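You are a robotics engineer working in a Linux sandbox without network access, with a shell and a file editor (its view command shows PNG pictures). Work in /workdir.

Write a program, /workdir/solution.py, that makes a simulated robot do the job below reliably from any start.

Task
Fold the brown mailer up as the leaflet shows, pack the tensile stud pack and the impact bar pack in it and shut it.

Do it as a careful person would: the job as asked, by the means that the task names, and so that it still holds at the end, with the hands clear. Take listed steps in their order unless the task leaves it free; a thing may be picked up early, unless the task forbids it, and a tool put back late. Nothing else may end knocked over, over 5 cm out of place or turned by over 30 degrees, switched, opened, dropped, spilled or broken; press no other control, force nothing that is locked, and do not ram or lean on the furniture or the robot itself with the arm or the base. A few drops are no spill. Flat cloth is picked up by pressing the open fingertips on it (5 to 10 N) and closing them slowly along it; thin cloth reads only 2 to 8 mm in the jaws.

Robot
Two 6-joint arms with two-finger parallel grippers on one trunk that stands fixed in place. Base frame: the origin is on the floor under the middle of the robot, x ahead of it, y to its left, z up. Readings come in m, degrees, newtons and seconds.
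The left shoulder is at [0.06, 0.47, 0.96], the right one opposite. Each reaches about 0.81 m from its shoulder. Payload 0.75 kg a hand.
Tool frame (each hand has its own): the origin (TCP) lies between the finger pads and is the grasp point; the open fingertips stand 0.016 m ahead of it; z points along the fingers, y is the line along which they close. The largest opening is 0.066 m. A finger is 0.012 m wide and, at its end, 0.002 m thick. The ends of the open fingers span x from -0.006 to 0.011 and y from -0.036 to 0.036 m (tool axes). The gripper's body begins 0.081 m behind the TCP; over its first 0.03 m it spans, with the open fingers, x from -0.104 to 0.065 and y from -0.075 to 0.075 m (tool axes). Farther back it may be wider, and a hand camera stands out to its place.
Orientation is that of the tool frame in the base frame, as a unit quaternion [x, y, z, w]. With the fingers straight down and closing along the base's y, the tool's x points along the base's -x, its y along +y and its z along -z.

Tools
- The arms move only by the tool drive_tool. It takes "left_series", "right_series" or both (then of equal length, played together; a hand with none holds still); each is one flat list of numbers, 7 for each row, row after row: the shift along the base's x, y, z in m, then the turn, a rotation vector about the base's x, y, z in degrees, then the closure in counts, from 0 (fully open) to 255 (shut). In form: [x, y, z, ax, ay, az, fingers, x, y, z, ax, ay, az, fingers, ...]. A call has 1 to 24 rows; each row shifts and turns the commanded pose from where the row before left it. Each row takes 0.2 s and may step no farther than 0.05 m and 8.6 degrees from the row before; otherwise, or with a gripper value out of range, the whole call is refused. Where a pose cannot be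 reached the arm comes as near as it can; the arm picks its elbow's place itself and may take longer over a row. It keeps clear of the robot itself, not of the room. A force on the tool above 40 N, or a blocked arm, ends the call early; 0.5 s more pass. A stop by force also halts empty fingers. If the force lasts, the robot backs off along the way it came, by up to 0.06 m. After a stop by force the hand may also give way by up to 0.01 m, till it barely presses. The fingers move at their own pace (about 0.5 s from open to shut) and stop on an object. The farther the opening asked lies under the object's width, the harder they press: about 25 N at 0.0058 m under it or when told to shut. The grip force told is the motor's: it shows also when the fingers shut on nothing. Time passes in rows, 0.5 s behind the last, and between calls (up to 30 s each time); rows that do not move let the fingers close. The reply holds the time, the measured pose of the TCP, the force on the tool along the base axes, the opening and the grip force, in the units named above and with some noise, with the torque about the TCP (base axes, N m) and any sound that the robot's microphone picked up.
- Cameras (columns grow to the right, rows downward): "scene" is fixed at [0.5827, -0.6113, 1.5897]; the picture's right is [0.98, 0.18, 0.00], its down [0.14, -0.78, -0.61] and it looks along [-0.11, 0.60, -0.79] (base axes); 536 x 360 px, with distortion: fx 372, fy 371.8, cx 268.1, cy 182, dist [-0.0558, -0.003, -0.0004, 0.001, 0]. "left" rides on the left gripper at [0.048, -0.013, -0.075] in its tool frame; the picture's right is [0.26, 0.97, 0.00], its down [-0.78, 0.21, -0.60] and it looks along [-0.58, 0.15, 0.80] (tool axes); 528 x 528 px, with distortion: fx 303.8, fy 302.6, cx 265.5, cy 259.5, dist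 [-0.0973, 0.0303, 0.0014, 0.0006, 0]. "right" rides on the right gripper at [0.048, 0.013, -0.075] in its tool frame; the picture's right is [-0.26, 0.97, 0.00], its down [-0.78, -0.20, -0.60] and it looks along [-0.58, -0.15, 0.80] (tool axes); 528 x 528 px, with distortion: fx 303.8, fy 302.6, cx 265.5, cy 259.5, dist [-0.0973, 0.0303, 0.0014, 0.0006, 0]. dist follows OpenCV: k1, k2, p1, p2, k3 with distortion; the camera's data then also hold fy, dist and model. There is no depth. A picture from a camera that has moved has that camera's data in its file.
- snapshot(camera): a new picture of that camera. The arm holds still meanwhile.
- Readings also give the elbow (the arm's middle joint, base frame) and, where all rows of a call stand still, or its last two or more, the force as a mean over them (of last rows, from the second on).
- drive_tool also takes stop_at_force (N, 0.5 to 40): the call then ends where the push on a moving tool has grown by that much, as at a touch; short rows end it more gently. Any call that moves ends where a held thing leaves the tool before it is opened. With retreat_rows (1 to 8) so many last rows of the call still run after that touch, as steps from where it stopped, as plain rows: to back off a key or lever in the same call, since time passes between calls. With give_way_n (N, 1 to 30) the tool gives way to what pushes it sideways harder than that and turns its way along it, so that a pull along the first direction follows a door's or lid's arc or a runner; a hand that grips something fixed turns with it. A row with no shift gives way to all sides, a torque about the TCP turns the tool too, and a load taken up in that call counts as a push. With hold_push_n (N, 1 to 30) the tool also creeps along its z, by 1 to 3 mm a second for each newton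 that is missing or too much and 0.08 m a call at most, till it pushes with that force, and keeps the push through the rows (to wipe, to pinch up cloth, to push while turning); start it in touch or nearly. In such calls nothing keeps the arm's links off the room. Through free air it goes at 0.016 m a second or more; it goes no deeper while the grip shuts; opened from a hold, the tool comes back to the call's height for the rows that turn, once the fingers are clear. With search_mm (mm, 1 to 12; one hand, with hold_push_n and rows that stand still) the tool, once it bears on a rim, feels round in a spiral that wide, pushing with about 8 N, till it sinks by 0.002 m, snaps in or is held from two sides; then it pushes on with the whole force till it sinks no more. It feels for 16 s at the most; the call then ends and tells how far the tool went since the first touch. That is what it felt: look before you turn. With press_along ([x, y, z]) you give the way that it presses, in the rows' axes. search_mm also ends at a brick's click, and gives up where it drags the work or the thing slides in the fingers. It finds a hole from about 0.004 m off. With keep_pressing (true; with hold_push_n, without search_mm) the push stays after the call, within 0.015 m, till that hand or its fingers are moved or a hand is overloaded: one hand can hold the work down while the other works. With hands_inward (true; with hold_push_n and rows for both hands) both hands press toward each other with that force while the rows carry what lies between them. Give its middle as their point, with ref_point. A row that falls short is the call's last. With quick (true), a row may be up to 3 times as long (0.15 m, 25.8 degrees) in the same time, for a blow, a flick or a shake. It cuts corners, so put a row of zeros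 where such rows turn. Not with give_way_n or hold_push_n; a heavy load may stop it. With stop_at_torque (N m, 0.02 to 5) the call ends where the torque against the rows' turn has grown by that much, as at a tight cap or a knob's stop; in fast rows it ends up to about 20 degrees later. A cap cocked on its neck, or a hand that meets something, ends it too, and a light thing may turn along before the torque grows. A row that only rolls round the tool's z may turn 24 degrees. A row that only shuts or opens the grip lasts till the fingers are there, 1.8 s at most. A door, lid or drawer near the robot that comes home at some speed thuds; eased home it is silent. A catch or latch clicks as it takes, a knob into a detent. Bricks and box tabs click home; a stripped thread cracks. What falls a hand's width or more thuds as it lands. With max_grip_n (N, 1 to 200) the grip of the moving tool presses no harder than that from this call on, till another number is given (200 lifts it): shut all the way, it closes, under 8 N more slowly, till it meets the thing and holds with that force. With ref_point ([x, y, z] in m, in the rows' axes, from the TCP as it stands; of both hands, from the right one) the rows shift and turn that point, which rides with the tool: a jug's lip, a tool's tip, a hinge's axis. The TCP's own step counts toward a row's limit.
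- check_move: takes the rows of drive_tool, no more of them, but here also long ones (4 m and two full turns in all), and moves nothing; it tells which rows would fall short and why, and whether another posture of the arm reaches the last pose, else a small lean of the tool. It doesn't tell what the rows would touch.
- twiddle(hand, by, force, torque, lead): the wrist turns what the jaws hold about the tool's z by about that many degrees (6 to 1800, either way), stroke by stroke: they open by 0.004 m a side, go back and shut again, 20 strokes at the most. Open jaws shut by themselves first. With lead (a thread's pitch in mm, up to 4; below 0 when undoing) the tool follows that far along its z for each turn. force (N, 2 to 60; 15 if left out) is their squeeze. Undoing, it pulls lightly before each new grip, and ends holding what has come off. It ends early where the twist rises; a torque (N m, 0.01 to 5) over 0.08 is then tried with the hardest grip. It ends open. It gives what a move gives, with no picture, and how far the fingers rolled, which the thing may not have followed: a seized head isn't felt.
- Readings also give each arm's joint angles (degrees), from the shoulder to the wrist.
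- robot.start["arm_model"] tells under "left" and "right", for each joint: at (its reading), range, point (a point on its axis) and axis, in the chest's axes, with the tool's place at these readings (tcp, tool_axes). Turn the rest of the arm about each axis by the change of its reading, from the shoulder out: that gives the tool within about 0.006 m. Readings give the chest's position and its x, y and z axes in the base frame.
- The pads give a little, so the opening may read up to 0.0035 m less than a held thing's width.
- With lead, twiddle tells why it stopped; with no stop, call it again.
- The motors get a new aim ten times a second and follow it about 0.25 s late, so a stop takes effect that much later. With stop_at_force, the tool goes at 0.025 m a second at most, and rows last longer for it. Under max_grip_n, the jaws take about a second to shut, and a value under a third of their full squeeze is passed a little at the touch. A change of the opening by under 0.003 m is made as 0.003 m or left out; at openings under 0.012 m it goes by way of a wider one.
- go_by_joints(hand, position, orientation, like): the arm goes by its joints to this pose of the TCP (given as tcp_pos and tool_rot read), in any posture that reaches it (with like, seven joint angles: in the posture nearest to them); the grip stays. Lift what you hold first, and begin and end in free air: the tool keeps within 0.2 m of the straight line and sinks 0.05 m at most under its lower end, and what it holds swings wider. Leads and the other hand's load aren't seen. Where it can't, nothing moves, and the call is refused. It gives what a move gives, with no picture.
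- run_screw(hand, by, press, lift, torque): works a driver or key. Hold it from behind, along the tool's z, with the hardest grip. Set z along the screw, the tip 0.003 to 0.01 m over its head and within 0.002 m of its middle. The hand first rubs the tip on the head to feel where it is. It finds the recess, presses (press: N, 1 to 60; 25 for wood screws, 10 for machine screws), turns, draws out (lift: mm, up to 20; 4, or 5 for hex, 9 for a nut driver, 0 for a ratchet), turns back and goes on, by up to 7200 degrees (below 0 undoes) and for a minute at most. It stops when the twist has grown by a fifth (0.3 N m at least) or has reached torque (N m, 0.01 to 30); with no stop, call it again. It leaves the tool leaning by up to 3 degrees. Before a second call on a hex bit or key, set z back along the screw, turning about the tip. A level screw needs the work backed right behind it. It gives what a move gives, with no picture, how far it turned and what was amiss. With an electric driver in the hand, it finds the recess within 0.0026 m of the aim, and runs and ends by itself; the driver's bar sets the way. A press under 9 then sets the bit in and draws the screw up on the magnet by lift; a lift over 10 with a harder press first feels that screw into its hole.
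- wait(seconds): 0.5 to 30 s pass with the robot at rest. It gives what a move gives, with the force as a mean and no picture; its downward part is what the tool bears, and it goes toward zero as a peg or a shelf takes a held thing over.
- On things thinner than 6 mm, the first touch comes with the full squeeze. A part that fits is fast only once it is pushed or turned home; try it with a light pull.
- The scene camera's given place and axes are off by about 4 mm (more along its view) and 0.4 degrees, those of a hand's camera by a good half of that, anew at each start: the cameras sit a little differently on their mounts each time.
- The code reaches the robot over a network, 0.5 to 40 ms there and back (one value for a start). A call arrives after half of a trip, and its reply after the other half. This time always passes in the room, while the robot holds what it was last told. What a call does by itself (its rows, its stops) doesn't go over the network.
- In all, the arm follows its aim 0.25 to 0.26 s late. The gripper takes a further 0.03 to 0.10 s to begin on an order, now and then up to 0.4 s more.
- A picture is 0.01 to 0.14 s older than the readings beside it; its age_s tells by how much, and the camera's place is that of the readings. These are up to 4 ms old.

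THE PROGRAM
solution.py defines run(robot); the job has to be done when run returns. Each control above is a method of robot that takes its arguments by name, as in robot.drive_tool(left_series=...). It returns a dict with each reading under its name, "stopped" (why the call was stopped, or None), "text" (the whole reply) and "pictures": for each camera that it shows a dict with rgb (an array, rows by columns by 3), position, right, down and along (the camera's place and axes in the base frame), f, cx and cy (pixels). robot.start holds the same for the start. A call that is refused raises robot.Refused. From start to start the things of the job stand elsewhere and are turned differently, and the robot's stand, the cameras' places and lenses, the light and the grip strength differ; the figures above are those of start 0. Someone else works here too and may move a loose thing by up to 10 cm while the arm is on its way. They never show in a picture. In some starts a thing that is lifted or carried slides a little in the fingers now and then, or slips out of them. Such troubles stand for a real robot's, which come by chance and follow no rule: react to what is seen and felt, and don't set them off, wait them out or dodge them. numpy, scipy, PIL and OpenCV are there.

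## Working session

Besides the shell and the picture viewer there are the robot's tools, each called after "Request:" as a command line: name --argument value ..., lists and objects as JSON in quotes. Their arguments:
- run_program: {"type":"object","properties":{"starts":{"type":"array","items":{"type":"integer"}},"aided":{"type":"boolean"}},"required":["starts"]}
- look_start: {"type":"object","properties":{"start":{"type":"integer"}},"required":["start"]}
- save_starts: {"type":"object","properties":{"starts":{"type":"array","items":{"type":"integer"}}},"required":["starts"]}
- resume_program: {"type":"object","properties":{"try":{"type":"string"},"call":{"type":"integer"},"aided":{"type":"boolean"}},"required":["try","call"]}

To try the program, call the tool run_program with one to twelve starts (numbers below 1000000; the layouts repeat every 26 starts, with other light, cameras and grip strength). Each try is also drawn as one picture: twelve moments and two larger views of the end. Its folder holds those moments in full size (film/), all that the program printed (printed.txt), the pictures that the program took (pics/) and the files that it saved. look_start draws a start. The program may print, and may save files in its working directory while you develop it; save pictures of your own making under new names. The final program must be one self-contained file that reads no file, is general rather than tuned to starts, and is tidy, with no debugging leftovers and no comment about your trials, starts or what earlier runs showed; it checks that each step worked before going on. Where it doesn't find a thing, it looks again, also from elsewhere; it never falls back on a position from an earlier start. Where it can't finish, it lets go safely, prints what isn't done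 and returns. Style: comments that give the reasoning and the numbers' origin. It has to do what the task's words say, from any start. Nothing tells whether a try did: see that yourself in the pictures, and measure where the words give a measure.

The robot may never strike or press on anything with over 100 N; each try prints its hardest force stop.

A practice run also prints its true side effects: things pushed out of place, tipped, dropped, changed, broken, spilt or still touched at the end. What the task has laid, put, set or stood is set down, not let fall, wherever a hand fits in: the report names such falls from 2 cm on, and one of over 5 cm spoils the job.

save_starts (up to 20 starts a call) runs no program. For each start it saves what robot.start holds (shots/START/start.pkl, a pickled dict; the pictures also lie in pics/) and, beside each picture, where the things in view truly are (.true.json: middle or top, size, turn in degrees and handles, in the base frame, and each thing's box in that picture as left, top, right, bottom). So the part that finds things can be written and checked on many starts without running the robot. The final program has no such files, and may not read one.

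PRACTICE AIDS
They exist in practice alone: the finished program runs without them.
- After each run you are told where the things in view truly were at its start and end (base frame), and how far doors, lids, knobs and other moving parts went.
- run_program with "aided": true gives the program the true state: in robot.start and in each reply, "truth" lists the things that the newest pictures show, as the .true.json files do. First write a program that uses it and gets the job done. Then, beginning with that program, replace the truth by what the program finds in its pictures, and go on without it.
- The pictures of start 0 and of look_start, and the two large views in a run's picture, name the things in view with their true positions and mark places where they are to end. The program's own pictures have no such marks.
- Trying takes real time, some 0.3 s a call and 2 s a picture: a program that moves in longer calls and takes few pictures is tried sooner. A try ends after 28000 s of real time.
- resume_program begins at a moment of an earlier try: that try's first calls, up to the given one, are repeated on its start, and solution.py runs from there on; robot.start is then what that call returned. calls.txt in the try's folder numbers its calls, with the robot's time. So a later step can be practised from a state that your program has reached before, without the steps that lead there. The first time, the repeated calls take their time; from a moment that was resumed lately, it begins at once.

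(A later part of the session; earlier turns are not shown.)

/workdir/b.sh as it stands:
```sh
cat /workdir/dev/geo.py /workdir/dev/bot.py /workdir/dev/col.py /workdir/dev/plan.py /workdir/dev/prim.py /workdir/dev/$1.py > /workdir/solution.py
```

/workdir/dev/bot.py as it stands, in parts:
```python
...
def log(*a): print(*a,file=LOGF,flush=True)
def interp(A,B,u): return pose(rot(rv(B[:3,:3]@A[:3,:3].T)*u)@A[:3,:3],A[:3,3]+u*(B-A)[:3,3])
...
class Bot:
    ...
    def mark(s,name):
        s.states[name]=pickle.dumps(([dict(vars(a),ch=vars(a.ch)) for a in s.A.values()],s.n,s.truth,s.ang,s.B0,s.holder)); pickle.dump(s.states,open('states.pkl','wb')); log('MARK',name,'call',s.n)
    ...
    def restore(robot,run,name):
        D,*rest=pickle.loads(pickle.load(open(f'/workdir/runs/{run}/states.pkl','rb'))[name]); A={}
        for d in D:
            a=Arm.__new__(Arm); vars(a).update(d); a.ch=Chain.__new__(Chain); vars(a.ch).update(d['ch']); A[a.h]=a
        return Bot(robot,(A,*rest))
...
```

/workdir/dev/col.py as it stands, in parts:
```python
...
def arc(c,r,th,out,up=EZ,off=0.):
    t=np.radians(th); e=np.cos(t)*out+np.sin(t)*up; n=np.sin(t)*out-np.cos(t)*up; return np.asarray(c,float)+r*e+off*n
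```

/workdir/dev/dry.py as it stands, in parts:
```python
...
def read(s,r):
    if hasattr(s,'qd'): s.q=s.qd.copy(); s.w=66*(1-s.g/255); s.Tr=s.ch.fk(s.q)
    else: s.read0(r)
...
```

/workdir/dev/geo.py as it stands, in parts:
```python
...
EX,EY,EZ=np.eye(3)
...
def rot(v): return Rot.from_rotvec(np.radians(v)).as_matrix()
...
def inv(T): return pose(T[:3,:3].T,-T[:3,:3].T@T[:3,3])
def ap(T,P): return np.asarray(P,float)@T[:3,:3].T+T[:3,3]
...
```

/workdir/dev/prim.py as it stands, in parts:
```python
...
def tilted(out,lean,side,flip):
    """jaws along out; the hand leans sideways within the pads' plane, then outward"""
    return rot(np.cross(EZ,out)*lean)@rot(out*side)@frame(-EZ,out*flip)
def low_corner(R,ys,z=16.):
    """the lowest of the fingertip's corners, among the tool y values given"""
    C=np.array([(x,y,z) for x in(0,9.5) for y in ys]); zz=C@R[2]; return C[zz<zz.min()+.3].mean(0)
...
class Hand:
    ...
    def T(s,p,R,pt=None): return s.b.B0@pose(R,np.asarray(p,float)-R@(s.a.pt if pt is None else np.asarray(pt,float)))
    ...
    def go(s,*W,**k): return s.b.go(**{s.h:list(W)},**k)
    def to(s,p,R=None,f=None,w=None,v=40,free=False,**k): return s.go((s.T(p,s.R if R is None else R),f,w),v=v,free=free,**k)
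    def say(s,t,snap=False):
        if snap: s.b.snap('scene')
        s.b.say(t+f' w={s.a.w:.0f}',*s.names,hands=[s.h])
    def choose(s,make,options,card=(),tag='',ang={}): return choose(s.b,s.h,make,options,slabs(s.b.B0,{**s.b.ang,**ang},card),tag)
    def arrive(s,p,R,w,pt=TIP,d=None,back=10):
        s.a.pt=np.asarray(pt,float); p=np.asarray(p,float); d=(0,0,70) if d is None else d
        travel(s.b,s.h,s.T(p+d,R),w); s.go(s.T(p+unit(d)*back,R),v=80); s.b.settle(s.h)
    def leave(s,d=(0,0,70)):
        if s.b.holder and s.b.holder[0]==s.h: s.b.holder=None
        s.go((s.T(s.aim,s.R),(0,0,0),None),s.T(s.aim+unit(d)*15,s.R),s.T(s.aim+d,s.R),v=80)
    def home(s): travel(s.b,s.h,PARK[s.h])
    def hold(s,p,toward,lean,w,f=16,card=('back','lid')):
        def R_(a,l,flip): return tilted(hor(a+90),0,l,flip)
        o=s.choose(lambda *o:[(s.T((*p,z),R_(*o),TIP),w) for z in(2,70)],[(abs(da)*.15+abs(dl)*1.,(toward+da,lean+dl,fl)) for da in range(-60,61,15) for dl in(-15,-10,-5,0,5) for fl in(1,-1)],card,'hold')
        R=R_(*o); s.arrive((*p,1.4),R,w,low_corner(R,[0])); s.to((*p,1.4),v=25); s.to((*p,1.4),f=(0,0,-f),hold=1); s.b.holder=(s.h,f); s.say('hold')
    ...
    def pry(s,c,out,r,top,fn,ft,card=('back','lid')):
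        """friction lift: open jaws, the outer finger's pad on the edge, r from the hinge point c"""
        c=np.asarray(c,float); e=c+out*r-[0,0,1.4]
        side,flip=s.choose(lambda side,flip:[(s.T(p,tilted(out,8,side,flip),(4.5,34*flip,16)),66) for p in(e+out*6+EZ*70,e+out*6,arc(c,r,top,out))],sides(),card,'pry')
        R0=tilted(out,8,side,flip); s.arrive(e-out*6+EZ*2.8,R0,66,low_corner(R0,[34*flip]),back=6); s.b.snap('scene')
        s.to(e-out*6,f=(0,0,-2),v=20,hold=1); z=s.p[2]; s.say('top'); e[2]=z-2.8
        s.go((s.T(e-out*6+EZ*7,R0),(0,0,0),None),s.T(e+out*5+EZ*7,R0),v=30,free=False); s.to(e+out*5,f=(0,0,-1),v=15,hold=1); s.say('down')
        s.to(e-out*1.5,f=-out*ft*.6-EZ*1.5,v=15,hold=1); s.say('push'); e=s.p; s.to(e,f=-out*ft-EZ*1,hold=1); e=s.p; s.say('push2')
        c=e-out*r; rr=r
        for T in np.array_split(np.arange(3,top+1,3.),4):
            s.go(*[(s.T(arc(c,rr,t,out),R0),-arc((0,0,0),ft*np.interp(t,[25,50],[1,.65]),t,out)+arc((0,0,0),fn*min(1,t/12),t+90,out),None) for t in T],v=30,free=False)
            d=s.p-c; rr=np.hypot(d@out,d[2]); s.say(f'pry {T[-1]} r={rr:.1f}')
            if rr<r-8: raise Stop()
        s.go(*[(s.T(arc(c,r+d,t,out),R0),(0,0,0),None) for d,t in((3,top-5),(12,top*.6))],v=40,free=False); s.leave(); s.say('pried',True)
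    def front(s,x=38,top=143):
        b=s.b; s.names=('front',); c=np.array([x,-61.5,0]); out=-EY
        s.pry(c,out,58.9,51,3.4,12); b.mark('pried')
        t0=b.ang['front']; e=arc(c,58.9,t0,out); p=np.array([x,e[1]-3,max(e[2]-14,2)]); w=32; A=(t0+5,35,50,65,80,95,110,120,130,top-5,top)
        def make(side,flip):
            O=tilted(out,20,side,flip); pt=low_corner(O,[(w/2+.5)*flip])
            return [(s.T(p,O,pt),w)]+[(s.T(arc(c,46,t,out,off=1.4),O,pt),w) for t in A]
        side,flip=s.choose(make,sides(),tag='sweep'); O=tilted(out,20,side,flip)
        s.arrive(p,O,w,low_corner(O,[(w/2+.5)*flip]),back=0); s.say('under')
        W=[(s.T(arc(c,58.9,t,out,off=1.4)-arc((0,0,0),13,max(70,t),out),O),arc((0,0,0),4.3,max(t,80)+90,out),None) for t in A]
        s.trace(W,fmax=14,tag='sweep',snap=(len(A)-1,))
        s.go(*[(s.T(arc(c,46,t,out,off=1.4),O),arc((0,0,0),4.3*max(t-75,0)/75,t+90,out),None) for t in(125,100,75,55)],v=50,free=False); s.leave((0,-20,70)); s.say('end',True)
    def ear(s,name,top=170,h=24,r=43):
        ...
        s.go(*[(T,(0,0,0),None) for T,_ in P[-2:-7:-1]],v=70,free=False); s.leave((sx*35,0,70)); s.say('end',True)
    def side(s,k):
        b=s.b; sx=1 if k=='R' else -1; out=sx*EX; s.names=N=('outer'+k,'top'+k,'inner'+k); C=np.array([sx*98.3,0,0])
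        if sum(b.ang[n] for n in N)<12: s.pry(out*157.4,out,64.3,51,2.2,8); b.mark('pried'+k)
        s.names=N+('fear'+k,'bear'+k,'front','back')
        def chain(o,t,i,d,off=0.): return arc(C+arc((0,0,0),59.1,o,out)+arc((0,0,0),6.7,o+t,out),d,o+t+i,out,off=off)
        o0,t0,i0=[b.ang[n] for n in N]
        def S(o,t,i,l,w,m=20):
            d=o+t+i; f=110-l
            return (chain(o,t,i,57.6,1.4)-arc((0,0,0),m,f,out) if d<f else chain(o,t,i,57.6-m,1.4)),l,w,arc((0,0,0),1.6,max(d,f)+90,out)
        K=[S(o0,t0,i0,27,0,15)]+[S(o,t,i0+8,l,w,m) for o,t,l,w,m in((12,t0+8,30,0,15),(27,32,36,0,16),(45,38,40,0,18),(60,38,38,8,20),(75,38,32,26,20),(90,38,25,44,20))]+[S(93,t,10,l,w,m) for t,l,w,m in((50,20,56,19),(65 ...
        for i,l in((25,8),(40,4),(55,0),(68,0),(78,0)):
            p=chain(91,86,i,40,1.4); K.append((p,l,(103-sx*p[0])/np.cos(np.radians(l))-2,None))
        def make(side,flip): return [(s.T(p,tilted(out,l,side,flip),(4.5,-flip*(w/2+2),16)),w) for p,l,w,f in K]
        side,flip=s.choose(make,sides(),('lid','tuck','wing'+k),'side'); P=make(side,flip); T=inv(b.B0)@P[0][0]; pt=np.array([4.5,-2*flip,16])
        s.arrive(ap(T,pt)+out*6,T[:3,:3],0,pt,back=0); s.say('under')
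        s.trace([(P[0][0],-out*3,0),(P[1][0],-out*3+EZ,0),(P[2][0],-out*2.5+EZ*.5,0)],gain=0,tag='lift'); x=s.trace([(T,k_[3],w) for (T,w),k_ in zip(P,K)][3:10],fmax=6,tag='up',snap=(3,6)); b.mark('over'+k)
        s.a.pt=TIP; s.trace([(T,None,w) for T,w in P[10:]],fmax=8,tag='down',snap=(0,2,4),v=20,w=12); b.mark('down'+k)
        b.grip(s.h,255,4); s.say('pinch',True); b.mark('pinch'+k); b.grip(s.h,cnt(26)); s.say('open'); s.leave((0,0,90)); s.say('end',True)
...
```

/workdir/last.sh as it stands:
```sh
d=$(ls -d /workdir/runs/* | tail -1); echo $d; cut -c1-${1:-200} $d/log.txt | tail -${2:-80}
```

Request:
run_program --starts '[9,14,22,30]' --aided true

```text
start 9: the program ran to its end; ended at 63 s after 39 calls; force stops 0; side effects: sp mailer is still touched; picture: runs/040_start9/film.png
truly, at the start (base frame, m): brown mailer middle [0.37, 0.032, 0.741], turned -33.0 degrees; tensile stud pack middle [0.682, -0.182, 0.756], turned -24.0 degrees; brown mailer inside top [0.372, 0.035, 0.743], turned -33.0 degrees; impact bar pack middle [0.644, -0.27, 0.756], turned -24.0 degrees; brown mailer left outer wall middle [0.263, 0.101, 0.741], turned to 0.0 degrees (shut 90.0, open 0.0); brown mailer left wall top middle [0.235, 0.119, 0.741], turned to 0.0 degrees (shut 90.0, open 0.0); brown mailer left front ear middle [0.219, 0.023, 0.741], turned to -0.0 degrees (shut 90.0, open 0.0); brown mailer right front ear middle [0.424, -0.11, 0.741], turned to -0.0 degrees (shut 90.0, open 0.0); brown mailer left inner wall middle [0.208, 0.137, 0.741], turned to 0.0 degrees (shut 90.0, open 0.0); brown mailer left back ear middle [0.316, 0.174, 0.741], turned to 0.0 degrees (shut 90.0, open 0.0); brown mailer front wall middle [0.321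, -0.044, 0.741], turned to 0.0 degrees (shut 90.0, open 0.0); brown mailer back wall middle [0.42, 0.108, 0.741], turned to -0.0 degrees (shut 90.0, open 0.0); brown mailer right inner wall middle [0.532, -0.073, 0.741], turned to 0.0 degrees (shut 90.0, open 0.0); brown mailer right wall top middle [0.505, -0.055, 0.741], turned to 0.0 degrees (shut 90.0, open 0.0); brown mailer right outer wall middle [0.478, -0.038, 0.741], turned to 0.0 degrees (shut 90.0, open 0.0); brown mailer left lid wing middle [0.377, 0.244, 0.741], turned to 0.0 degrees (shut 90.0, open 0.0)
truly, at the end (base frame, m): brown mailer middle [0.371, 0.031, 0.741], turned -33.0 degrees; tensile stud pack middle [0.682, -0.182, 0.756], turned -24.0 degrees; brown mailer inside top [0.373, 0.035, 0.743], turned -33.0 degrees; impact bar pack middle [0.644, -0.27, 0.756], turned -24.0 degrees; brown mailer front wall middle [0.321, -0.045, 0.742], turned to 0.0 degrees (shut 90.0, open 0.0); brown mailer back wall middle [0.42, 0.108, 0.742], turned to 0.0 degrees (shut 90.0, open 0.0); brown mailer right front ear middle [0.425, -0.11, 0.742], turned to 0.0 degrees (shut 90.0, open 0.0); brown mailer right outer wall middle [0.478, -0.038, 0.742], turned to 0.0 degrees (shut 90.0, open 0.0); brown mailer right back ear middle [0.522, 0.04, 0.742], turned to 0.0 degrees (shut 90.0, open 0.0); brown mailer right wall top middle [0.506, -0.056, 0.742], turned to -0.0 degrees (shut 90.0, open 0.0); brown mailer left outer wall middle [0.263, 0.101, 0.742], turned to 0.0 degrees (shut 90.0, open 0.0); brown mailer left back ear middle [0.317, 0.173, 0.742], turned to 0.0 degrees (shut 90.0, open 0.0); brown mailer lid middle [0.468, 0.183, 0.742], turned to -0.0 degrees (shut 90.0, open 0.0); brown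 mailer left front ear middle [0.219, 0.022, 0.742], turned to 0.0 degrees (shut 90.0, open 0.0); brown mailer right inner wall middle [0.533, -0.073, 0.742], turned to -0.0 degrees (shut 90.0, open 0.0); brown mailer right lid wing middle [0.561, 0.125, 0.742], turned to 0.0 degrees (shut 90.0, open 0.0)
truly, parts that move: brown mailer left outer wall turns from 90 (shut) to 0 (open) degrees: 0 at the start, 0 to 0 on the way, 0 at the end; brown mailer left wall top turns from 90 (shut) to 0 (open) degrees: 0 at the start, 0 to 0 on the way, -0 at the end; brown mailer left front ear turns from 90 (shut) to 0 (open) degrees: -0 at the start, -0 to -0 on the way, 0 at the end; brown mailer right front ear turns from 90 (shut) to 0 (open) degrees: -0 at the start, -0 to -0 on the way, 0 at the end; brown mailer left inner wall turns from 90 (shut) to 0 (open) degrees: 0 at the start, 0 to 0 on the way, 0 at the end; brown mailer left back ear turns from 90 (shut) to 0 (open) degrees: 0 at the start, 0 to 0 on the way, 0 at the end; brown mailer front wall turns from 90 (shut) to 0 (open) degrees: 0 at the start, 0 to 0 on the way, 0 at the end; brown mailer back wall turns from 90 (shut) to 0 (open) degrees: -0 at the start, -0 to -0 on the way, 0 at the end

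start 14: the program ran to its end; ended at 89 s after 61 calls; force stops 0; side effects: sp mailer is still touched; picture: runs/040_start14/film.png
truly, at the start (base frame, m): brown mailer middle [0.352, 0.089, 0.741], turned -40.0 degrees; tensile stud pack middle [0.612, -0.082, 0.756], turned 30.0 degrees; brown mailer inside top [0.355, 0.092, 0.743], turned -40.0 degrees; impact bar pack middle [0.661, -0.165, 0.756], turned 30.0 degrees; brown mailer left outer wall middle [0.254, 0.171, 0.741], turned to 0.0 degrees (shut 90.0, open 0.0); brown mailer left back ear middle [0.315, 0.236, 0.741], turned to 0.0 degrees (shut 90.0, open 0.0); brown mailer left wall top middle [0.228, 0.192, 0.741], turned to 0.0 degrees (shut 90.0, open 0.0); brown mailer back wall middle [0.41, 0.159, 0.741], turned to -0.0 degrees (shut 90.0, open 0.0); brown mailer left inner wall middle [0.203, 0.212, 0.741], turned to 0.0 degrees (shut 90.0, open 0.0); brown mailer left front ear middle [0.201, 0.098, 0.741], turned to -0.0 degrees (shut 90.0, open 0.0); brown mailer left lid wing middle [0.384, 0.298, 0.741], turned to 0.0 degrees (shut 90.0, open 0.0); brown mailer front wall middle [0.294, 0.019, 0.741], turned to 0.0 degrees (shut 90.0, open 0.0); brown mailer lid middle [0.467, 0.228, 0.741], turned to -0.0 degrees (shut 90.0, open 0.0); brown mailer right back ear middle [0.503, 0.08, 0.741], turned to 0.0 degrees (shut 90.0, open 0.0); brown mailer right outer wall middle [0.451, 0.007, 0.741], turned to 0.0 degrees (shut 90.0, open 0.0); brown mailer tuck flap middle [0.522, 0.294, 0.741], turned to -0.0 degrees (shut 90.0, open 0.0)
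truly, at the end (base frame, m): brown mailer middle [0.353, 0.089, 0.741], turned -39.0 degrees; tensile stud pack middle [0.612, -0.082, 0.756], turned 30.0 degrees; brown mailer inside top [0.355, 0.092, 0.743], turned -39.0 degrees; impact bar pack middle [0.661, -0.165, 0.756], turned 30.0 degrees; brown mailer back wall middle [0.411, 0.159, 0.741], turned to 0.0 degrees (shut 90.0, open 0.0); brown mailer front wall middle [0.308, 0.035, 0.77], turned to 73.8 degrees (shut 90.0, open 0.0); brown mailer right outer wall middle [0.452, 0.008, 0.742], turned to 0.0 degrees (shut 90.0, open 0.0); brown mailer right back ear middle [0.504, 0.081, 0.742], turned to 0.0 degrees (shut 90.0, open 0.0); brown mailer right front ear middle [0.403, -0.043, 0.768], turned to -1.2 degrees (shut 90.0, open 0.0); brown mailer right wall top middle [0.477, -0.013, 0.742], turned to -0.0 degrees (shut 90.0, open 0.0); brown mailer left outer wall middle [0.254, 0.17, 0.742], turned to 0.0 degrees (shut 90.0, open 0.0); brown mailer lid middle [0.467, 0.228, 0.741], turned to -0.0 degrees (shut 90.0, open 0.0); brown mailer left back ear middle [0.315, 0.236, 0.742], turned to 0.0 degrees (shut 90.0, open 0.0); brown mailer left front ear middle [0.214, 0.113, 0.768], turned to -1.2 degrees (shut 90.0, open 0.0); brown mailer right inner wall middle [0.502, -0.034, 0.742], turned to -0.0 degrees (shut 90.0, open 0.0); brown mailer right lid wing middle [0.552, 0.16, 0.742], turned to 0.0 degrees (shut 90.0, open 0.0)
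truly, parts that move: brown mailer left outer wall turns from 90 (shut) to 0 (open) degrees: 0 at the start, 0 to 0 on the way, 0 at the end; brown mailer left back ear turns from 90 (shut) to 0 (open) degrees: 0 at the start, 0 to 0 on the way, 0 at the end; brown mailer left wall top turns from 90 (shut) to 0 (open) degrees: 0 at the start, 0 to 0 on the way, -0 at the end; brown mailer back wall turns from 90 (shut) to 0 (open) degrees: -0 at the start, -0 to -0 on the way, 0 at the end; brown mailer left inner wall turns from 90 (shut) to 0 (open) degrees: 0 at the start, 0 to 0 on the way, 0 at the end; brown mailer left front ear turns from 90 (shut) to 0 (open) degrees: -0 at the start, -12.8 to -0 on the way, -1.2 at the end; brown mailer left lid wing turns from 90 (shut) to 0 (open) degrees: 0 at the start, 0 to 0 on the way, 0 at the end; brown mailer front wall turns from 90 (shut) to 0 (open) degrees: 0 at the start, 0 to 141.4 on the way, 73.8 at the end

start 22: the program ran to its end; ended at 94 s after 60 calls; force stops 0; side effects: sp mailer is still touched; picture: runs/040_start22/film.png
truly, at the start (base frame, m): brown mailer middle [0.355, 0.045, 0.741], turned -29.0 degrees; tensile stud pack middle [0.683, -0.151, 0.756], turned -78.0 degrees; brown mailer inside top [0.357, 0.049, 0.743], turned -29.0 degrees; impact bar pack middle [0.589, -0.17, 0.756], turned -78.0 degrees; brown mailer left back ear middle [0.292, 0.183, 0.741], turned to 0.0 degrees (shut 90.0, open 0.0); brown mailer back wall middle [0.399, 0.125, 0.741], turned to -0.0 degrees (shut 90.0, open 0.0); brown mailer left outer wall middle [0.243, 0.108, 0.741], turned to 0.0 degrees (shut 90.0, open 0.0); brown mailer left wall top middle [0.214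, 0.124, 0.741], turned to 0.0 degrees (shut 90.0, open 0.0); brown mailer left lid wing middle [0.349, 0.257, 0.741], turned to 0.0 degrees (shut 90.0, open 0.0); brown mailer lid middle [0.443, 0.203, 0.741], turned to -0.0 degrees (shut 90.0, open 0.0); brown mailer left inner wall middle [0.186, 0.14, 0.741], turned to 0.0 degrees (shut 90.0, open 0.0); brown mailer left front ear middle [0.204, 0.027, 0.741], turned to -0.0 degrees (shut 90.0, open 0.0); brown mailer front wall middle [0.31, -0.034, 0.741], turned to 0.0 degrees (shut 90.0, open 0.0); brown mailer right back ear middle [0.505, 0.064, 0.741], turned to 0.0 degrees (shut 90.0, open 0.0); brown mailer tuck flap middle [0.485, 0.278, 0.741], turned to -0.0 degrees (shut 90.0, open 0.0); brown mailer right lid wing middle [0.538, 0.151, 0.741], turned to 0.0 degrees (shut 90.0, open 0.0)
truly, at the end (base frame, m): brown mailer middle [0.355, 0.046, 0.741], turned -29.0 degrees; tensile stud pack middle [0.683, -0.151, 0.756], turned -78.0 degrees; brown mailer inside top [0.357, 0.05, 0.743], turned -29.0 degrees; impact bar pack middle [0.589, -0.17, 0.756], turned -78.0 degrees; brown mailer back wall middle [0.399, 0.126, 0.741], turned to 0.0 degrees (shut 90.0, open 0.0); brown mailer front wall middle [0.321, -0.015, 0.769], turned to 73.1 degrees (shut 90.0, open 0.0); brown mailer right outer wall middle [0.467, -0.016, 0.742], turned to 0.0 degrees (shut 90.0, open 0.0); brown mailer right back ear middle [0.506, 0.066, 0.742], turned to 0.0 degrees (shut 90.0, open 0.0); brown mailer right front ear middle [0.428, -0.074, 0.768], turned to -0.9 degrees (shut 90.0, open 0.0); brown mailer right wall top middle [0.496, -0.031, 0.742], turned to -0.0 degrees (shut 90.0, open 0.0); brown mailer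 left outer wall middle [0.243, 0.108, 0.742], turned to 0.0 degrees (shut 90.0, open 0.0); brown mailer left back ear middle [0.292, 0.184, 0.742], turned to 0.0 degrees (shut 90.0, open 0.0); brown mailer lid middle [0.442, 0.204, 0.741], turned to -0.0 degrees (shut 90.0, open 0.0); brown mailer left front ear middle [0.214, 0.044, 0.768], turned to -0.9 degrees (shut 90.0, open 0.0); brown mailer right inner wall middle [0.524, -0.047, 0.742], turned to -0.0 degrees (shut 90.0, open 0.0); brown mailer right lid wing middle [0.538, 0.153, 0.742], turned to 0.0 degrees (shut 90.0, open 0.0)
truly, parts that move: brown mailer left back ear turns from 90 (shut) to 0 (open) degrees: 0 at the start, 0 to 0 on the way, 0 at the end; brown mailer back wall turns from 90 (shut) to 0 (open) degrees: -0 at the start, -0 to -0 on the way, 0 at the end; brown mailer left outer wall turns from 90 (shut) to 0 (open) degrees: 0 at the start, 0 to 0 on the way, 0 at the end; brown mailer left wall top turns from 90 (shut) to 0 (open) degrees: 0 at the start, 0 to 0 on the way, 0 at the end; brown mailer left lid wing turns from 90 (shut) to 0 (open) degrees: 0 at the start, 0 to 0 on the way, 0 at the end; brown mailer lid turns from 90 (shut) to 0 (open) degrees: -0 at the start, -0 to -0 on the way, -0 at the end; brown mailer left inner wall turns from 90 (shut) to 0 (open) degrees: 0 at the start, 0 to 0 on the way, 0 at the end; brown mailer left front ear turns from 90 (shut) to 0 (open) degrees: -0 at the start, -8.2 to -0 on the way, -0.9 at the end

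start 30: the program ran to its end; ended at 65 s after 40 calls; force stops 0; side effects: sp mailer is still touched; picture: runs/040_start30/film.png
truly, at the start (base frame, m): brown mailer middle [0.371, 0.027, 0.741], turned -53.0 degrees; tensile stud pack middle [0.647, -0.148, 0.756], turned -17.0 degrees; brown mailer inside top [0.375, 0.029, 0.743], turned -53.0 degrees; impact bar pack middle [0.62, -0.24, 0.756], turned -17.0 degrees; brown mailer right front ear middle [0.374, -0.125, 0.741], turned to -0.0 degrees (shut 90.0, open 0.0); brown mailer right inner wall middle [0.488, -0.127, 0.741], turned to 0.0 degrees (shut 90.0, open 0.0); brown mailer right wall top middle [0.469, -0.101, 0.741], turned to 0.0 degrees (shut 90.0, open 0.0); brown mailer right outer wall middle [0.449, -0.075, 0.741], turned to 0.0 degrees (shut 90.0, open 0.0); brown mailer left outer wall middle [0.294, 0.129, 0.741], turned to 0.0 degrees (shut 90.0, open 0.0); brown mailer left back ear middle [0.369, 0.179, 0.741], turned to 0.0 degrees (shut 90.0, open 0.0); brown mailer left wall top middle [0.274, 0.155, 0.741], turned to 0.0 degrees (shut 90.0, open 0.0); brown mailer back wall middle [0.444, 0.082, 0.741], turned to -0.0 degrees (shut 90.0, open 0.0); brown mailer front wall middle [0.299, -0.028, 0.741], turned to 0.0 degrees (shut 90.0, open 0.0); brown mailer left inner wall middle [0.255, 0.181, 0.741], turned to 0.0 degrees (shut 90.0, open 0.0); brown mailer left front ear middle [0.226, 0.07, 0.741], turned to -0.0 degrees (shut 90.0, open 0.0); brown mailer left lid wing middle [0.451, 0.223, 0.741], turned to 0.0 degrees (shut 90.0, open 0.0)
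truly, at the end (base frame, m): brown mailer middle [0.372, 0.028, 0.741], turned -52.0 degrees; tensile stud pack middle [0.647, -0.148, 0.756], turned -17.0 degrees; brown mailer inside top [0.375, 0.03, 0.743], turned -52.0 degrees; impact bar pack middle [0.62, -0.24, 0.756], turned -17.0 degrees; brown mailer back wall middle [0.444, 0.083, 0.742], turned to 0.0 degrees (shut 90.0, open 0.0); brown mailer front wall middle [0.3, -0.028, 0.742], turned to 0.1 degrees (shut 90.0, open 0.0); brown mailer right front ear middle [0.376, -0.124, 0.742], turned to 0.0 degrees (shut 90.0, open 0.0); brown mailer right outer wall middle [0.45, -0.074, 0.742], turned to 0.0 degrees (shut 90.0, open 0.0); brown mailer right back ear middle [0.518, -0.014, 0.742], turned to 0.0 degrees (shut 90.0, open 0.0); brown mailer right wall top middle [0.47, -0.1, 0.742], turned to -0.0 degrees (shut 90.0, open 0.0); brown mailer left outer wall middle [0.293, 0.129, 0.742], turned to 0.1 degrees (shut 90.0, open 0.0); brown mailer left back ear middle [0.368, 0.179, 0.742], turned to 0.1 degrees (shut 90.0, open 0.0); brown mailer lid middle [0.515, 0.138, 0.742], turned to -0.0 degrees (shut 90.0, open 0.0); brown mailer right inner wall middle [0.49, -0.125, 0.742], turned to -0.0 degrees (shut 90.0, open 0.0); brown mailer right lid wing middle [0.582, 0.053, 0.742], turned to 0.0 degrees (shut 90.0, open 0.0); brown mailer left lid wing middle [0.449, 0.225, 0.742], turned to 0.0 degrees (shut 90.0, open 0.0)
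truly, parts that move: brown mailer right front ear turns from 90 (shut) to 0 (open) degrees: -0 at the start, -0 to -0 on the way, 0 at the end; brown mailer right inner wall turns from 90 (shut) to 0 (open) degrees: 0 at the start, 0 to 0 on the way, -0 at the end; brown mailer right wall top turns from 90 (shut) to 0 (open) degrees: 0 at the start, 0 to 0 on the way, -0 at the end; brown mailer right outer wall turns from 90 (shut) to 0 (open) degrees: 0 at the start, 0 to 0 on the way, 0 at the end; brown mailer left outer wall turns from 90 (shut) to 0 (open) degrees: 0 at the start, 0 to 0.1 on the way, 0.1 at the end; brown mailer left back ear turns from 90 (shut) to 0 (open) degrees: 0 at the start, 0 to 0.1 on the way, 0.1 at the end; brown mailer left wall top turns from 90 (shut) to 0 (open) degrees: 0 at the start, 0 to 0 on the way, -0 at the end; brown mailer back wall turns from 90 (shut) to 0 (open) degrees: -0 at the start, -0 to -0 on the way, 0 at the end
```

```bash
cd /workdir && for d in $(ls -d runs/* | tail -4); do echo $d; grep -E " top |down|push2|pry [0-9]|pried|sweep(5|10) |end|STOP" $d/log.txt | grep -v MARK | cut -c1-150; done
```

```text
runs/040_start14
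32 top w=66 r tip [  38.8 -113.9    2. ] err [0.8 0.5 3.4] P [-0.8  2.8 -6.2] box [ 1. -1. -0.] -40.0 0 front=-0.0
34 down w=66 r tip [  38.5 -126.2   -0.4] err [ 0.5 -0.8  0.4] P [-0.5  1.7 -3.6] box [ 1. -1. -0.] -40.0 0 front=-0.0
36 push2 w=66 r tip [  38.6 -121.7   -0.3] err [0.1 0.4 0.1] P [0.4 9.6 0.2] box [ 0.  0. -0.] -40.0 0 front=0.0
37 pry 15.0 r=58.5 w=66 r tip [  39.1 -120.3   10.2] err [ 0.5 -0.7 -4.7] P [0.7 8.6 5.5] box [ 1.  1. -0.] -40.0 0 front=10.4
38 pry 27.0 r=58.6 w=66 r tip [  39.3 -118.    19.3] err [ 0.7 -3.1 -6.9] P [1.1 7.2 6.1] box [ 1.  1. -0.] -39.0 0 front=19.6
39 pry 39.0 r=58.8 w=66 r tip [  39.2 -110.8   33.5] err [ 0.6 -2.5 -3.1] P [ 0.1 10.  -0.4] box [ 1.  1. -0.] -39.0 0 front=35.3
40 pry 51.0 r=59.1 w=66 r tip [ 39.2 -99.3  46. ] err [0.6 0.4 0.7] P [ 0.   6.9 -2.7] box [ 1.  1. -0.] -39.0 0 front=51.9
43 pried w=66 r tip [  39.5 -121.7  106.8] err [0.9 2.  1. ] P [-0.8  1.7 -3.6] box [ 1.  1. -0.] -39.0 0 front=21.8
52 sweep5 w=33 r tip [ 37.5 -61.3  45.2] err [-0.5 -2.4 -0.6] P [ 0.3 -0.4  0.3] box [ 1.  1. -0.] -39.0 0 front=92.8
58 sweep10 w=33 r tip [ 37.3 -28.6  30. ] err [-0.7 -2.9  1.3] P [-0.8  8.3 -4.5] box [ 1.  1. -0.] -39.0 0 front=141.4
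61 end w=32 r tip [  36.9 -109.9  107.8] err [-1.1 -0.9  0.9] P [ 0.5 -0.5  1.1] box [ 1.  1. -0.] -39.0 0 front=73.8
runs/040_start22
31 top w=66 r tip [  38.6 -115.8   -0.7] err [ 0.6 -1.4  0.7] P [-0.1  1.2 -3. ] box [-0.  0. -0.] -29.0 0 front=-0.0
33 down w=66 r tip [  39.2 -125.1   -3.5] err [ 1.2  0.3 -0. ] P [-0.4 -0.1 -2.1] box [-0.  0. -0.] -29.0 0 front=-0.0
35 push2 w=66 r tip [  39.9 -121.5   -3.2] err [0.4 0.2 0.1] P [-0.2 12.5 -4.1] box [-0.  1. -0.] -29.0 0 front=-0.0
36 pry 15.0 r=58.9 w=66 r tip [  40.4 -120.7    7. ] err [ 0.4 -1.2 -5.1] P [-0.4 11.5 -0.6] box [-0.  1. -0.] -29.0 0 front=9.5
37 pry 27.0 r=59.1 w=66 r tip [  40.5 -118.8   15.3] err [ 0.5 -3.7 -8.3] P [-0.3 11.7 -0.1] box [-0.  1. -0.] -29.0 0 front=18.0
38 pry 39.0 r=59.0 w=66 r tip [  40.8 -114.    25.9] err [ 0.8 -5.4 -8.1] P [-0.2 11.1 -2.2] box [-0.  1. -0.] -29.0 0 front=29.5
39 pry 51.0 r=59.2 w=66 r tip [  41.  -102.1   41. ] err [ 1.  -2.3 -1.8] P [-0.2  9.5 -6.7] box [-0.  1. -0.] -29.0 0 front=48.2
42 pried w=66 r tip [  42.6 -122.9  102.6] err [ 2.6  0.8 -0.4] P [-0.4  1.9 -2.8] box [-0.  1. -0.] -29.0 0 front=19.8
51 sweep5 w=33 r tip [ 38.2 -61.3  42.1] err [ 0.2 -2.4 -3.7] P [-2.2  5.1 -4.5] box [-0.  1. -0.] -29.0 0 front=92.2
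57 sweep10 w=34 r tip [ 32.5 -26.3  29.4] err [-5.5 -0.6  0.6] P [ 1.3  6.7 -3.2] box [-0.  1. -0.] -29.0 0 front=139.4
60 end w=32 r tip [  37.7 -107.3  106.8] err [-0.3  1.7 -0.1] P [ 0.2 -0.9  0.6] box [-0.  1. -0.] -29.0 0 front=73.1
runs/040_start30
34 top w=66 r tip [  37.3 -113.1   -0. ] err [-0.7  1.3  1.4] P [ 0.2 -0.4 -2.3] box [ 0.  0. -0.] -53.0 0 front=-0.0
36 down w=66 r tip [  37.3 -127.4   -2.7] err [-0.7 -2.   0.1] P [ 0.1  0.5 -0.9] box [ 0.  0. -0.] -53.0 0 front=-0.0
38 push2 w=66 r tip [  37.7 -121.1   -2.3] err [0.2 0.2 0.1] P [0.9 9.9 4.4] box [ 0.  0. -0.] -53.0 0 front=0.0
39 pry 15.0 r=59.1 w=66 r tip [  37.8 -120.2    8.9] err [ 0.  -1.2 -4.1] P [1.9 8.8 9. ] box [ 1.  1. -0.] -53.0 0 front=10.9
40 pry 27.0 r=46.5 w=66 r tip [ 49.9 -94.   31.5] err [12.2 20.9  7. ] P [-0.6 -1.5 -0.5] box [-0.  1. -0.] -52.0 0 front=0.1
runs/040_start9
34 top w=66 r tip [  38.7 -113.3   -0.2] err [0.7 1.1 1.2] P [-0.3 -1.8 -1.1] box [ 1. -0. -0.] -33.0 0 front=-0.0
36 down w=66 r tip [  38.2 -127.6   -5.4] err [ 0.2 -2.2 -2.4] P [-0.1  0.3  0.1] box [ 1. -0. -0.] -33.0 0 front=-0.0
38 push2 w=66 r tip [  38.  -125.4   -4.7] err [-0.3  0.3  0.2] P [-0.3 10.6 -3.5] box [ 1. -0. -0.] -33.0 0 front=0.0
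39 pry 15.0 r=46.6 w=66 r tip [  37.3 -105.    21.6] err [-0.7 18.4 11.1] P [-0.   1.8 -1.3] box [ 1. -0. -0.] -33.0 0 front=0.0
```

```bash
cd /workdir
grep MARK runs/040_start30/log.txt; cat > dev/e24.py <<'E'
def main(robot):
    b=Bot.restore(robot,'040_start30','cal'); L,s=Hand(b,'left'),Hand(b,'right'); s.names=('front',)
    L.hold((22,22),140,30,0,24,card=()); b.mark('held'); out=-EY; r=58.9; flip=-1; fn=3.4
    for lean,ft,fz,top,v in((8,12,8,9,15),(8,12,1.5,51,45),(8,12,9,51,45),(2,12,9,51,45),(8,17,2,51,45)):
        log('try',lean,ft,fz); R0=tilted(out,lean,-10,flip); e=np.array([38,-120.4,-2.7])
        s.arrive(e+out*5,R0,66,low_corner(R0,[34*flip]),d=(0,0,30),back=6); s.to(e+out*4,f=(0,0,-2),v=15,hold=1); s.say('down')
        s.to(e-out*1.5,f=-out*ft*.6-EZ*1.5,v=15,hold=1); e=s.p; s.to(e,f=-out*ft*.6-EZ*fz,hold=1); s.to(e,f=-out*ft-EZ*fz,hold=1); e=s.p; s.say('push2',True); c=e-out*r
        W=[(s.T(arc(c,r,t,out),R0),-arc((0,0,0),ft*np.interp(t,[25,50],[1,.65]),t,out)+arc((0,0,0),fn*min(1,t/12),t+90,out),None) for t in (np.arange(3,top+1,3.) if top<20 else (4,12,21,30,40,51))]
        if top<20:
            for w in W+W[-2::-1]: s.go(w,v=v,free=False); s.say(f'step read {(b.B0[:3,:3].T@s.a.F).round(1)}')
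        else: s.go(*W,v=v,free=False); s.say('up')
        ok=b.ang['front']>30; s.to(s.p+out*8,f=(0,0,0)); s.leave((0,0,30))
        if ok: break
E
sh b.sh e24
```

```text
MARK cal call 23
```

Request:
resume_program --try "040_start30" --call 23 --aided true

```text
start 30: the program ran to its end; ended at 82 s after 37 calls; force stops 0; side effects: sp mailer is still touched; picture: runs/041_start30/film.png
truly, at the start (base frame, m): brown mailer middle [0.371, 0.027, 0.741], turned -53.0 degrees; tensile stud pack middle [0.647, -0.148, 0.756], turned -17.0 degrees; brown mailer inside top [0.375, 0.029, 0.743], turned -53.0 degrees; impact bar pack middle [0.62, -0.24, 0.756], turned -17.0 degrees; brown mailer right front ear middle [0.374, -0.125, 0.741], turned to -0.0 degrees (shut 90.0, open 0.0); brown mailer right inner wall middle [0.488, -0.127, 0.741], turned to 0.0 degrees (shut 90.0, open 0.0); brown mailer right wall top middle [0.469, -0.101, 0.741], turned to 0.0 degrees (shut 90.0, open 0.0); brown mailer right outer wall middle [0.449, -0.075, 0.741], turned to 0.0 degrees (shut 90.0, open 0.0); brown mailer left outer wall middle [0.294, 0.129, 0.741], turned to 0.0 degrees (shut 90.0, open 0.0); brown mailer left back ear middle [0.369, 0.179, 0.741], turned to 0.0 degrees (shut 90.0, open 0.0); brown mailer left wall top middle [0.274, 0.155, 0.741], turned to 0.0 degrees (shut 90.0, open 0.0); brown mailer back wall middle [0.444, 0.082, 0.741], turned to -0.0 degrees (shut 90.0, open 0.0); brown mailer front wall middle [0.299, -0.028, 0.741], turned to 0.0 degrees (shut 90.0, open 0.0); brown mailer left inner wall middle [0.255, 0.181, 0.741], turned to 0.0 degrees (shut 90.0, open 0.0); brown mailer left front ear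 middle [0.226, 0.07, 0.741], turned to -0.0 degrees (shut 90.0, open 0.0); brown mailer left lid wing middle [0.451, 0.223, 0.741], turned to 0.0 degrees (shut 90.0, open 0.0)
truly, at the end (base frame, m): brown mailer middle [0.372, 0.027, 0.741], turned -52.0 degrees; tensile stud pack middle [0.647, -0.148, 0.756], turned -17.0 degrees; brown mailer inside top [0.375, 0.03, 0.743], turned -52.0 degrees; impact bar pack middle [0.62, -0.24, 0.756], turned -17.0 degrees; brown mailer back wall middle [0.444, 0.083, 0.741], turned to 0.0 degrees (shut 90.0, open 0.0); brown mailer front wall middle [0.302, -0.027, 0.751], turned to 19.8 degrees (shut 90.0, open 0.0); brown mailer right outer wall middle [0.45, -0.074, 0.742], turned to 0.0 degrees (shut 90.0, open 0.0); brown mailer right front ear middle [0.377, -0.123, 0.751], turned to 0.0 degrees (shut 90.0, open 0.0); brown mailer right back ear middle [0.518, -0.015, 0.742], turned to 0.0 degrees (shut 90.0, open 0.0); brown mailer left outer wall middle [0.294, 0.129, 0.742], turned to 0.1 degrees (shut 90.0, open 0.0); brown mailer right wall top middle [0.47, -0.1, 0.742], turned to -0.0 degrees (shut 90.0, open 0.0); brown mailer left back ear middle [0.369, 0.179, 0.742], turned to 0.0 degrees (shut 90.0, open 0.0); brown mailer lid middle [0.515, 0.137, 0.742], turned to 0.0 degrees (shut 90.0, open 0.0); brown mailer left wall top middle [0.274, 0.155, 0.742], turned to 0.0 degrees (shut 90.0, open 0.0); brown mailer right inner wall middle [0.49, -0.126, 0.742], turned to -0.0 degrees (shut 90.0, open 0.0); brown mailer left front ear middle [0.228, 0.071, 0.751], turned to 0.0 degrees (shut 90.0, open 0.0)
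truly, parts that move: brown mailer right front ear turns from 90 (shut) to 0 (open) degrees: -0 at the start, -0 to -0 on the way, 0 at the end; brown mailer right inner wall turns from 90 (shut) to 0 (open) degrees: 0 at the start, 0 to 0 on the way, -0 at the end; brown mailer right wall top turns from 90 (shut) to 0 (open) degrees: 0 at the start, 0 to 0 on the way, -0 at the end; brown mailer right outer wall turns from 90 (shut) to 0 (open) degrees: 0 at the start, 0 to 0 on the way, 0 at the end; brown mailer left outer wall turns from 90 (shut) to 0 (open) degrees: 0 at the start, 0 to 0.1 on the way, 0.1 at the end; brown mailer left back ear turns from 90 (shut) to 0 (open) degrees: 0 at the start, 0 to 0 on the way, 0 at the end; brown mailer left wall top turns from 90 (shut) to 0 (open) degrees: 0 at the start, 0 to 0 on the way, 0 at the end; brown mailer back wall turns from 90 (shut) to 0 (open) degrees: -0 at the start, -0 to -0 on the way, 0 at the end
```

```bash
cd /workdir && sh last.sh 170 | grep -vE "resync|choose"
```

```text
/workdir/runs/041_start30
30 hold w=0 l tip [22.9 21.4  1.7] err [ 0.9 -0.6  0.3] P [ -0.5   0.4 -18.9] box [ 0.  0. -0.] -53.0 0
MARK held call 30
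try 8 12 8
36 down w=66 r tip [  39.  -125.5   -2.5] err [ 1.  -1.1  0.2] P [-0.8  1.4 -4.2] box [ 0.  0. -0.] -53.0 0 front=-0.0
40 push2 w=66 r tip [  39.2 -121.1   -2.7] err [ 0.2 -0.1 -0. ] P [ 0.9  9.5 -3.2] box [ 0.  0. -0.] -53.0 0 front=-0.0
41 step read [-3.4 -5.1 -7.7] w=66 r tip [  39.2 -121.2   -2.3] err [-0.  -0.2 -2.7] P [1.9 7.5 8.6] box [ 0.  0. -0.] -53.0 0 front=0.1
42 step read [-3.7 -6.5 -9.2] w=66 r tip [  39.  -121.3    0.5] err [-0.2 -0.5 -3. ] P [2.  7.5 8.6] box [ 0.  0. -0.] -53.0 0 front=2.8
43 step read [  0.2 -14.   -9.4] w=66 r tip [  39.5 -121.1    3.5] err [ 0.2 -0.7 -3. ] P [ 0.1 11.6  2.8] box [ 0.  0. -0.] -53.0 0 front=5.7
44 step read [-2.2 -9.7  5.6] w=66 r tip [  39.8 -120.4    0.3] err [ 0.6  0.4 -3.2] P [2.1 7.  8.5] box [ 1.  1. -0.] -53.0 0 front=2.7
45 step read [-1.7 -7.5  4.8] w=66 r tip [  39.8 -120.2   -2.3] err [ 0.6  0.8 -2.7] P [2.1 6.6 8.5] box [ 1.  1. -0.] -53.0 0 front=0.1
try 8 12 1.5
53 down w=66 r tip [  37.1 -124.9   -2.4] err [-0.9 -0.5  0.3] P [-0.1  1.1 -2.3] box [ 1.  1. -0.] -53.0 0 front=0.0
57 push2 w=66 r tip [  38.3 -120.2   -2.2] err [0.1 0.1 0.2] P [ 0.9 10.4  5.2] box [ 1.  1. -0.] -52.0 0 front=0.0
58 up w=66 r tip [  38.1 -101.5   41.1] err [-0.1 -3.1 -2.4] P [0.2 8.6 0.2] box [ 1.  1. -0.] -52.0 0 front=47.5
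```

```bash
cd /workdir
python3 - <<'E'
s=open('dev/prim.py').read()
a=s.index("        c=e-out*r; rr=r\n"); e=s.index("        s.go(*[(s.T(arc(c,r+d,t,out),R0)")
s=s[:a]+'''        c=e-out*r
        s.go(*[(s.T(arc(c,r,t,out),R0),-arc((0,0,0),ft*np.interp(t,[25,50],[1,.6]),t,out)+arc((0,0,0),fn*min(1,t/12),t+90,out),None) for t in np.linspace(4,top,6)],v=45,free=False)
        d=s.p-c; s.say(f'pry r={np.hypot(d@out,d[2]):.1f}')
'''+s[e:]
s=s.replace("    def side(s,k):","""    def brace(s,k,f=12):
        '''two fingers on the sloping tops of the ears of side k turn both walls upright'''
        b=s.b; sx=1 if k=='R' else -1; out=sx*EX; s.names=('front','back','fear'+k,'bear'+k); u,h=46,47.6
        def spot(wall,sy,th): return arc((sx*94.9,sy*61.5,0),h,th,sy*EY,off=-u)
        def make(l,flip):
            R=tilted(out,l,0,flip); lo=min((0,9.5),key=lambda x:R[2,0]*x); P=[]
            for t in(-1,0,.3,.6,1):
                f,k_=[spot(n,sy,b.ang[n]+max(t,0)*(92-b.ang[n])) for n,sy in(('front',-1),('back',1))]; w=k_[1]-f[1]-5
                Rr=rot([np.degrees(np.arctan2(*(k_-f)[[2,1]])),0,0])@R; pt=np.array([lo+(3.3 if lo else -5.1),0,4])
                P.append((s.T((f+k_)/2+(t<0)*np.array([sx*25,0,50]),Rr,pt),min(w,66)))
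            return P,pt
        o=s.choose(lambda *o:make(*o)[0],[(abs(l-60)*.4,(l,f)) for l in(45,52,60,67) for f in(1,-1)],('lid','wing'+k,'inner'+k),'brace'); P,pt=make(*o); T=inv(b.B0)@P[1][0]
        s.arrive(ap(T,pt),T[:3,:3],P[1][1],pt,d=(sx*25,0,50),back=8); s.say('over',True)
        for (T,w),F in zip(P[1:],(2,5,8,f)): s.go((T,(0,0,-F),w),v=20,hold=2,free=False); s.say('brace')
        s.say('braced',True); b.holder=(s.h,f)
    def side(s,k):""").replace("s.pry(out*157.4,out,64.3,51,2.2,8)","s.pry(out*157.4,out,64.3,51,2.2,10)").replace("s.pry(c,out,58.9,51,3.4,12)","s.pry(c,out,58.9,51,3.4,15)")
open('dev/prim.py','w').write(s)
E
cat > dev/e25.py <<'E'
def main(robot):
    b=Bot.restore(robot,'035_start4','ears'); L,R=Hand(b,'left'),Hand(b,'right')
    L.leave(); L.home(); R.hold((55,0),0,20,0,16,card=('back','lid','front','wingR','fearR','bearR'))
    L.ear('bearL',175); L.ear('fearL',175); b.mark('ears4')
    L.brace('L'); b.mark('braced'); b.holder=None; R.leave(); b.holder=('left',12); R.side('R'); log(b.ang); b.mark('sideR')
E
sh b.sh e25
```

```text
(no output)
```

Request:
resume_program --try "035_start4" --call 161 --aided true

```text
start 4: the program ran to its end; ended at 276 s after 25 calls; force stops 0; side effects: sp mailer is still touched; picture: runs/042_start4/film.png
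truly, at the start (base frame, m): brown mailer middle [0.371, 0.027, 0.741], turned -53.0 degrees; tensile stud pack middle [0.647, -0.148, 0.756], turned -17.0 degrees; brown mailer inside top [0.375, 0.029, 0.743], turned -53.0 degrees; impact bar pack middle [0.62, -0.24, 0.756], turned -17.0 degrees; brown mailer left outer wall middle [0.294, 0.129, 0.741], turned to 0.0 degrees (shut 90.0, open 0.0); brown mailer left wall top middle [0.274, 0.155, 0.741], turned to 0.0 degrees (shut 90.0, open 0.0); brown mailer left front ear middle [0.226, 0.07, 0.741], turned to -0.0 degrees (shut 90.0, open 0.0); brown mailer left inner wall middle [0.255, 0.181, 0.741], turned to 0.0 degrees (shut 90.0, open 0.0); brown mailer left back ear middle [0.369, 0.179, 0.741], turned to 0.0 degrees (shut 90.0, open 0.0); brown mailer front wall middle [0.299, -0.028, 0.741], turned to 0.0 degrees (shut 90.0, open 0.0); brown mailer back wall middle [0.444, 0.082, 0.741], turned to -0.0 degrees (shut 90.0, open 0.0); brown mailer left lid wing middle [0.451, 0.223, 0.741], turned to 0.0 degrees (shut 90.0, open 0.0); brown mailer lid middle [0.515, 0.136, 0.741], turned to -0.0 degrees (shut 90.0, open 0.0); brown mailer right outer wall middle [0.449, -0.075, 0.741], turned to 0.0 degrees (shut 90.0, open 0.0); brown mailer right front ear middle [0.374, -0.125, 0.741], turned to -0.0 degrees (shut 90.0, open 0.0); brown mailer right back ear middle [0.517, -0.016, 0.741], turned to 0.0 degrees (shut 90.0, open 0.0)
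truly, at the end (base frame, m): brown mailer middle [0.373, 0.023, 0.741], turned -85.0 degrees; tensile stud pack middle [0.647, -0.148, 0.756], turned -17.0 degrees; brown mailer inside top [0.377, 0.023, 0.743], turned -85.0 degrees; impact bar pack middle [0.62, -0.24, 0.756], turned -17.0 degrees; brown mailer right front ear middle [0.34, -0.078, 0.775], turned to 85.0 degrees (shut 90.0, open 0.0); brown mailer right back ear middle [0.432, -0.07, 0.78], turned to 86.0 degrees (shut 90.0, open 0.0); brown mailer right outer wall middle [0.383, -0.105, 0.742], turned to 0.0 degrees (shut 90.0, open 0.0); brown mailer front wall middle [0.305, 0.017, 0.77], turned to 77.8 degrees (shut 90.0, open 0.0); brown mailer back wall middle [0.449, 0.029, 0.767], turned to 60.5 degrees (shut 90.0, open 0.0); brown mailer right wall top middle [0.386, -0.138, 0.742], turned to 0.1 degrees (shut 90.0, open 0.0); brown mailer left front ear middle [0.285, 0.136, 0.767], turned to -24.3 degrees (shut 90.0, open 0.0); brown mailer left wall top middle [0.36, 0.183, 0.742], turned to 0.1 degrees (shut 90.0, open 0.0); brown mailer left inner wall middle [0.357, 0.215, 0.742], turned to -0.0 degrees (shut 90.0, open 0.0); brown mailer left outer wall middle [0.362, 0.15, 0.742], turned to 0.0 degrees (shut 90.0, open 0.0); brown mailer left back ear middle [0.42, 0.139, 0.777], turned to 50.7 degrees (shut 90.0, open 0.0); brown mailer right inner wall middle [0.388, -0.17, 0.742], turned to -0.0 degrees (shut 90.0, open 0.0)
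truly, parts that move: brown mailer left outer wall turns from 90 (shut) to 0 (open) degrees: 0 at the start, 0 to 0 on the way, 0 at the end; brown mailer left wall top turns from 90 (shut) to 0 (open) degrees: 0 at the start, 0 to 0.1 on the way, 0.1 at the end; brown mailer left front ear turns from 90 (shut) to 0 (open) degrees: -0 at the start, -24.4 to -0 on the way, -24.3 at the end; brown mailer left inner wall turns from 90 (shut) to 0 (open) degrees: 0 at the start, 0 to 0 on the way, -0 at the end; brown mailer left back ear turns from 90 (shut) to 0 (open) degrees: 0 at the start, -12.9 to 95.9 on the way, 50.7 at the end; brown mailer front wall turns from 90 (shut) to 0 (open) degrees: 0 at the start, 0 to 83.2 on the way, 77.8 at the end; brown mailer back wall turns from 90 (shut) to 0 (open) degrees: -0 at the start, -0 to 83.6 on the way, 60.5 at the end; brown mailer left lid wing turns from 90 (shut) to 0 (open) degrees: 0 at the start, -0.7 to 12.5 on the way, -0.7 at the end
```

```bash
cd /workdir && sh last.sh 200 | grep -vE "resync|ear[LR][0-7] | up[0-4] " | sed 's/ P \[[^]]*\]//'
```

```text
/workdir/runs/042_start4
choose hold right (0, 20, -1) {'card': 17}
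168 hold w=0 r tip [54.5  2.2  0.8] err [-0.5  2.2 -0.6] box [-1.  0. -1.] -69.0 0
choose bearL left (38, 10, -30) {'wrist': 25, 'hands': 17, 'card': 14}
173 behind w=0 l tip [-127.4   96.9   11.6] err [-0.3 -0.2 -0.2] box [-1.  0. -1.] -69.0 0 bearL=-12.5 back=68.5
183 bearL8 w=0 l tip [-52.9  61.8  20. ] err [-0.5 -1.3 -5.2] box [10. 20. -1.] -85.0 0 bearL=50.7 back=60.5
186 end w=0 l tip [-143.1   34.8  106.4] err [ 0.   2.7 -1. ] box [10. 20. -1.] -85.0 0 bearL=50.7 back=60.5
choose fearL left (38, 10, -90) {'wrist': 8, 'plate': -22, 'hands': -11}
```

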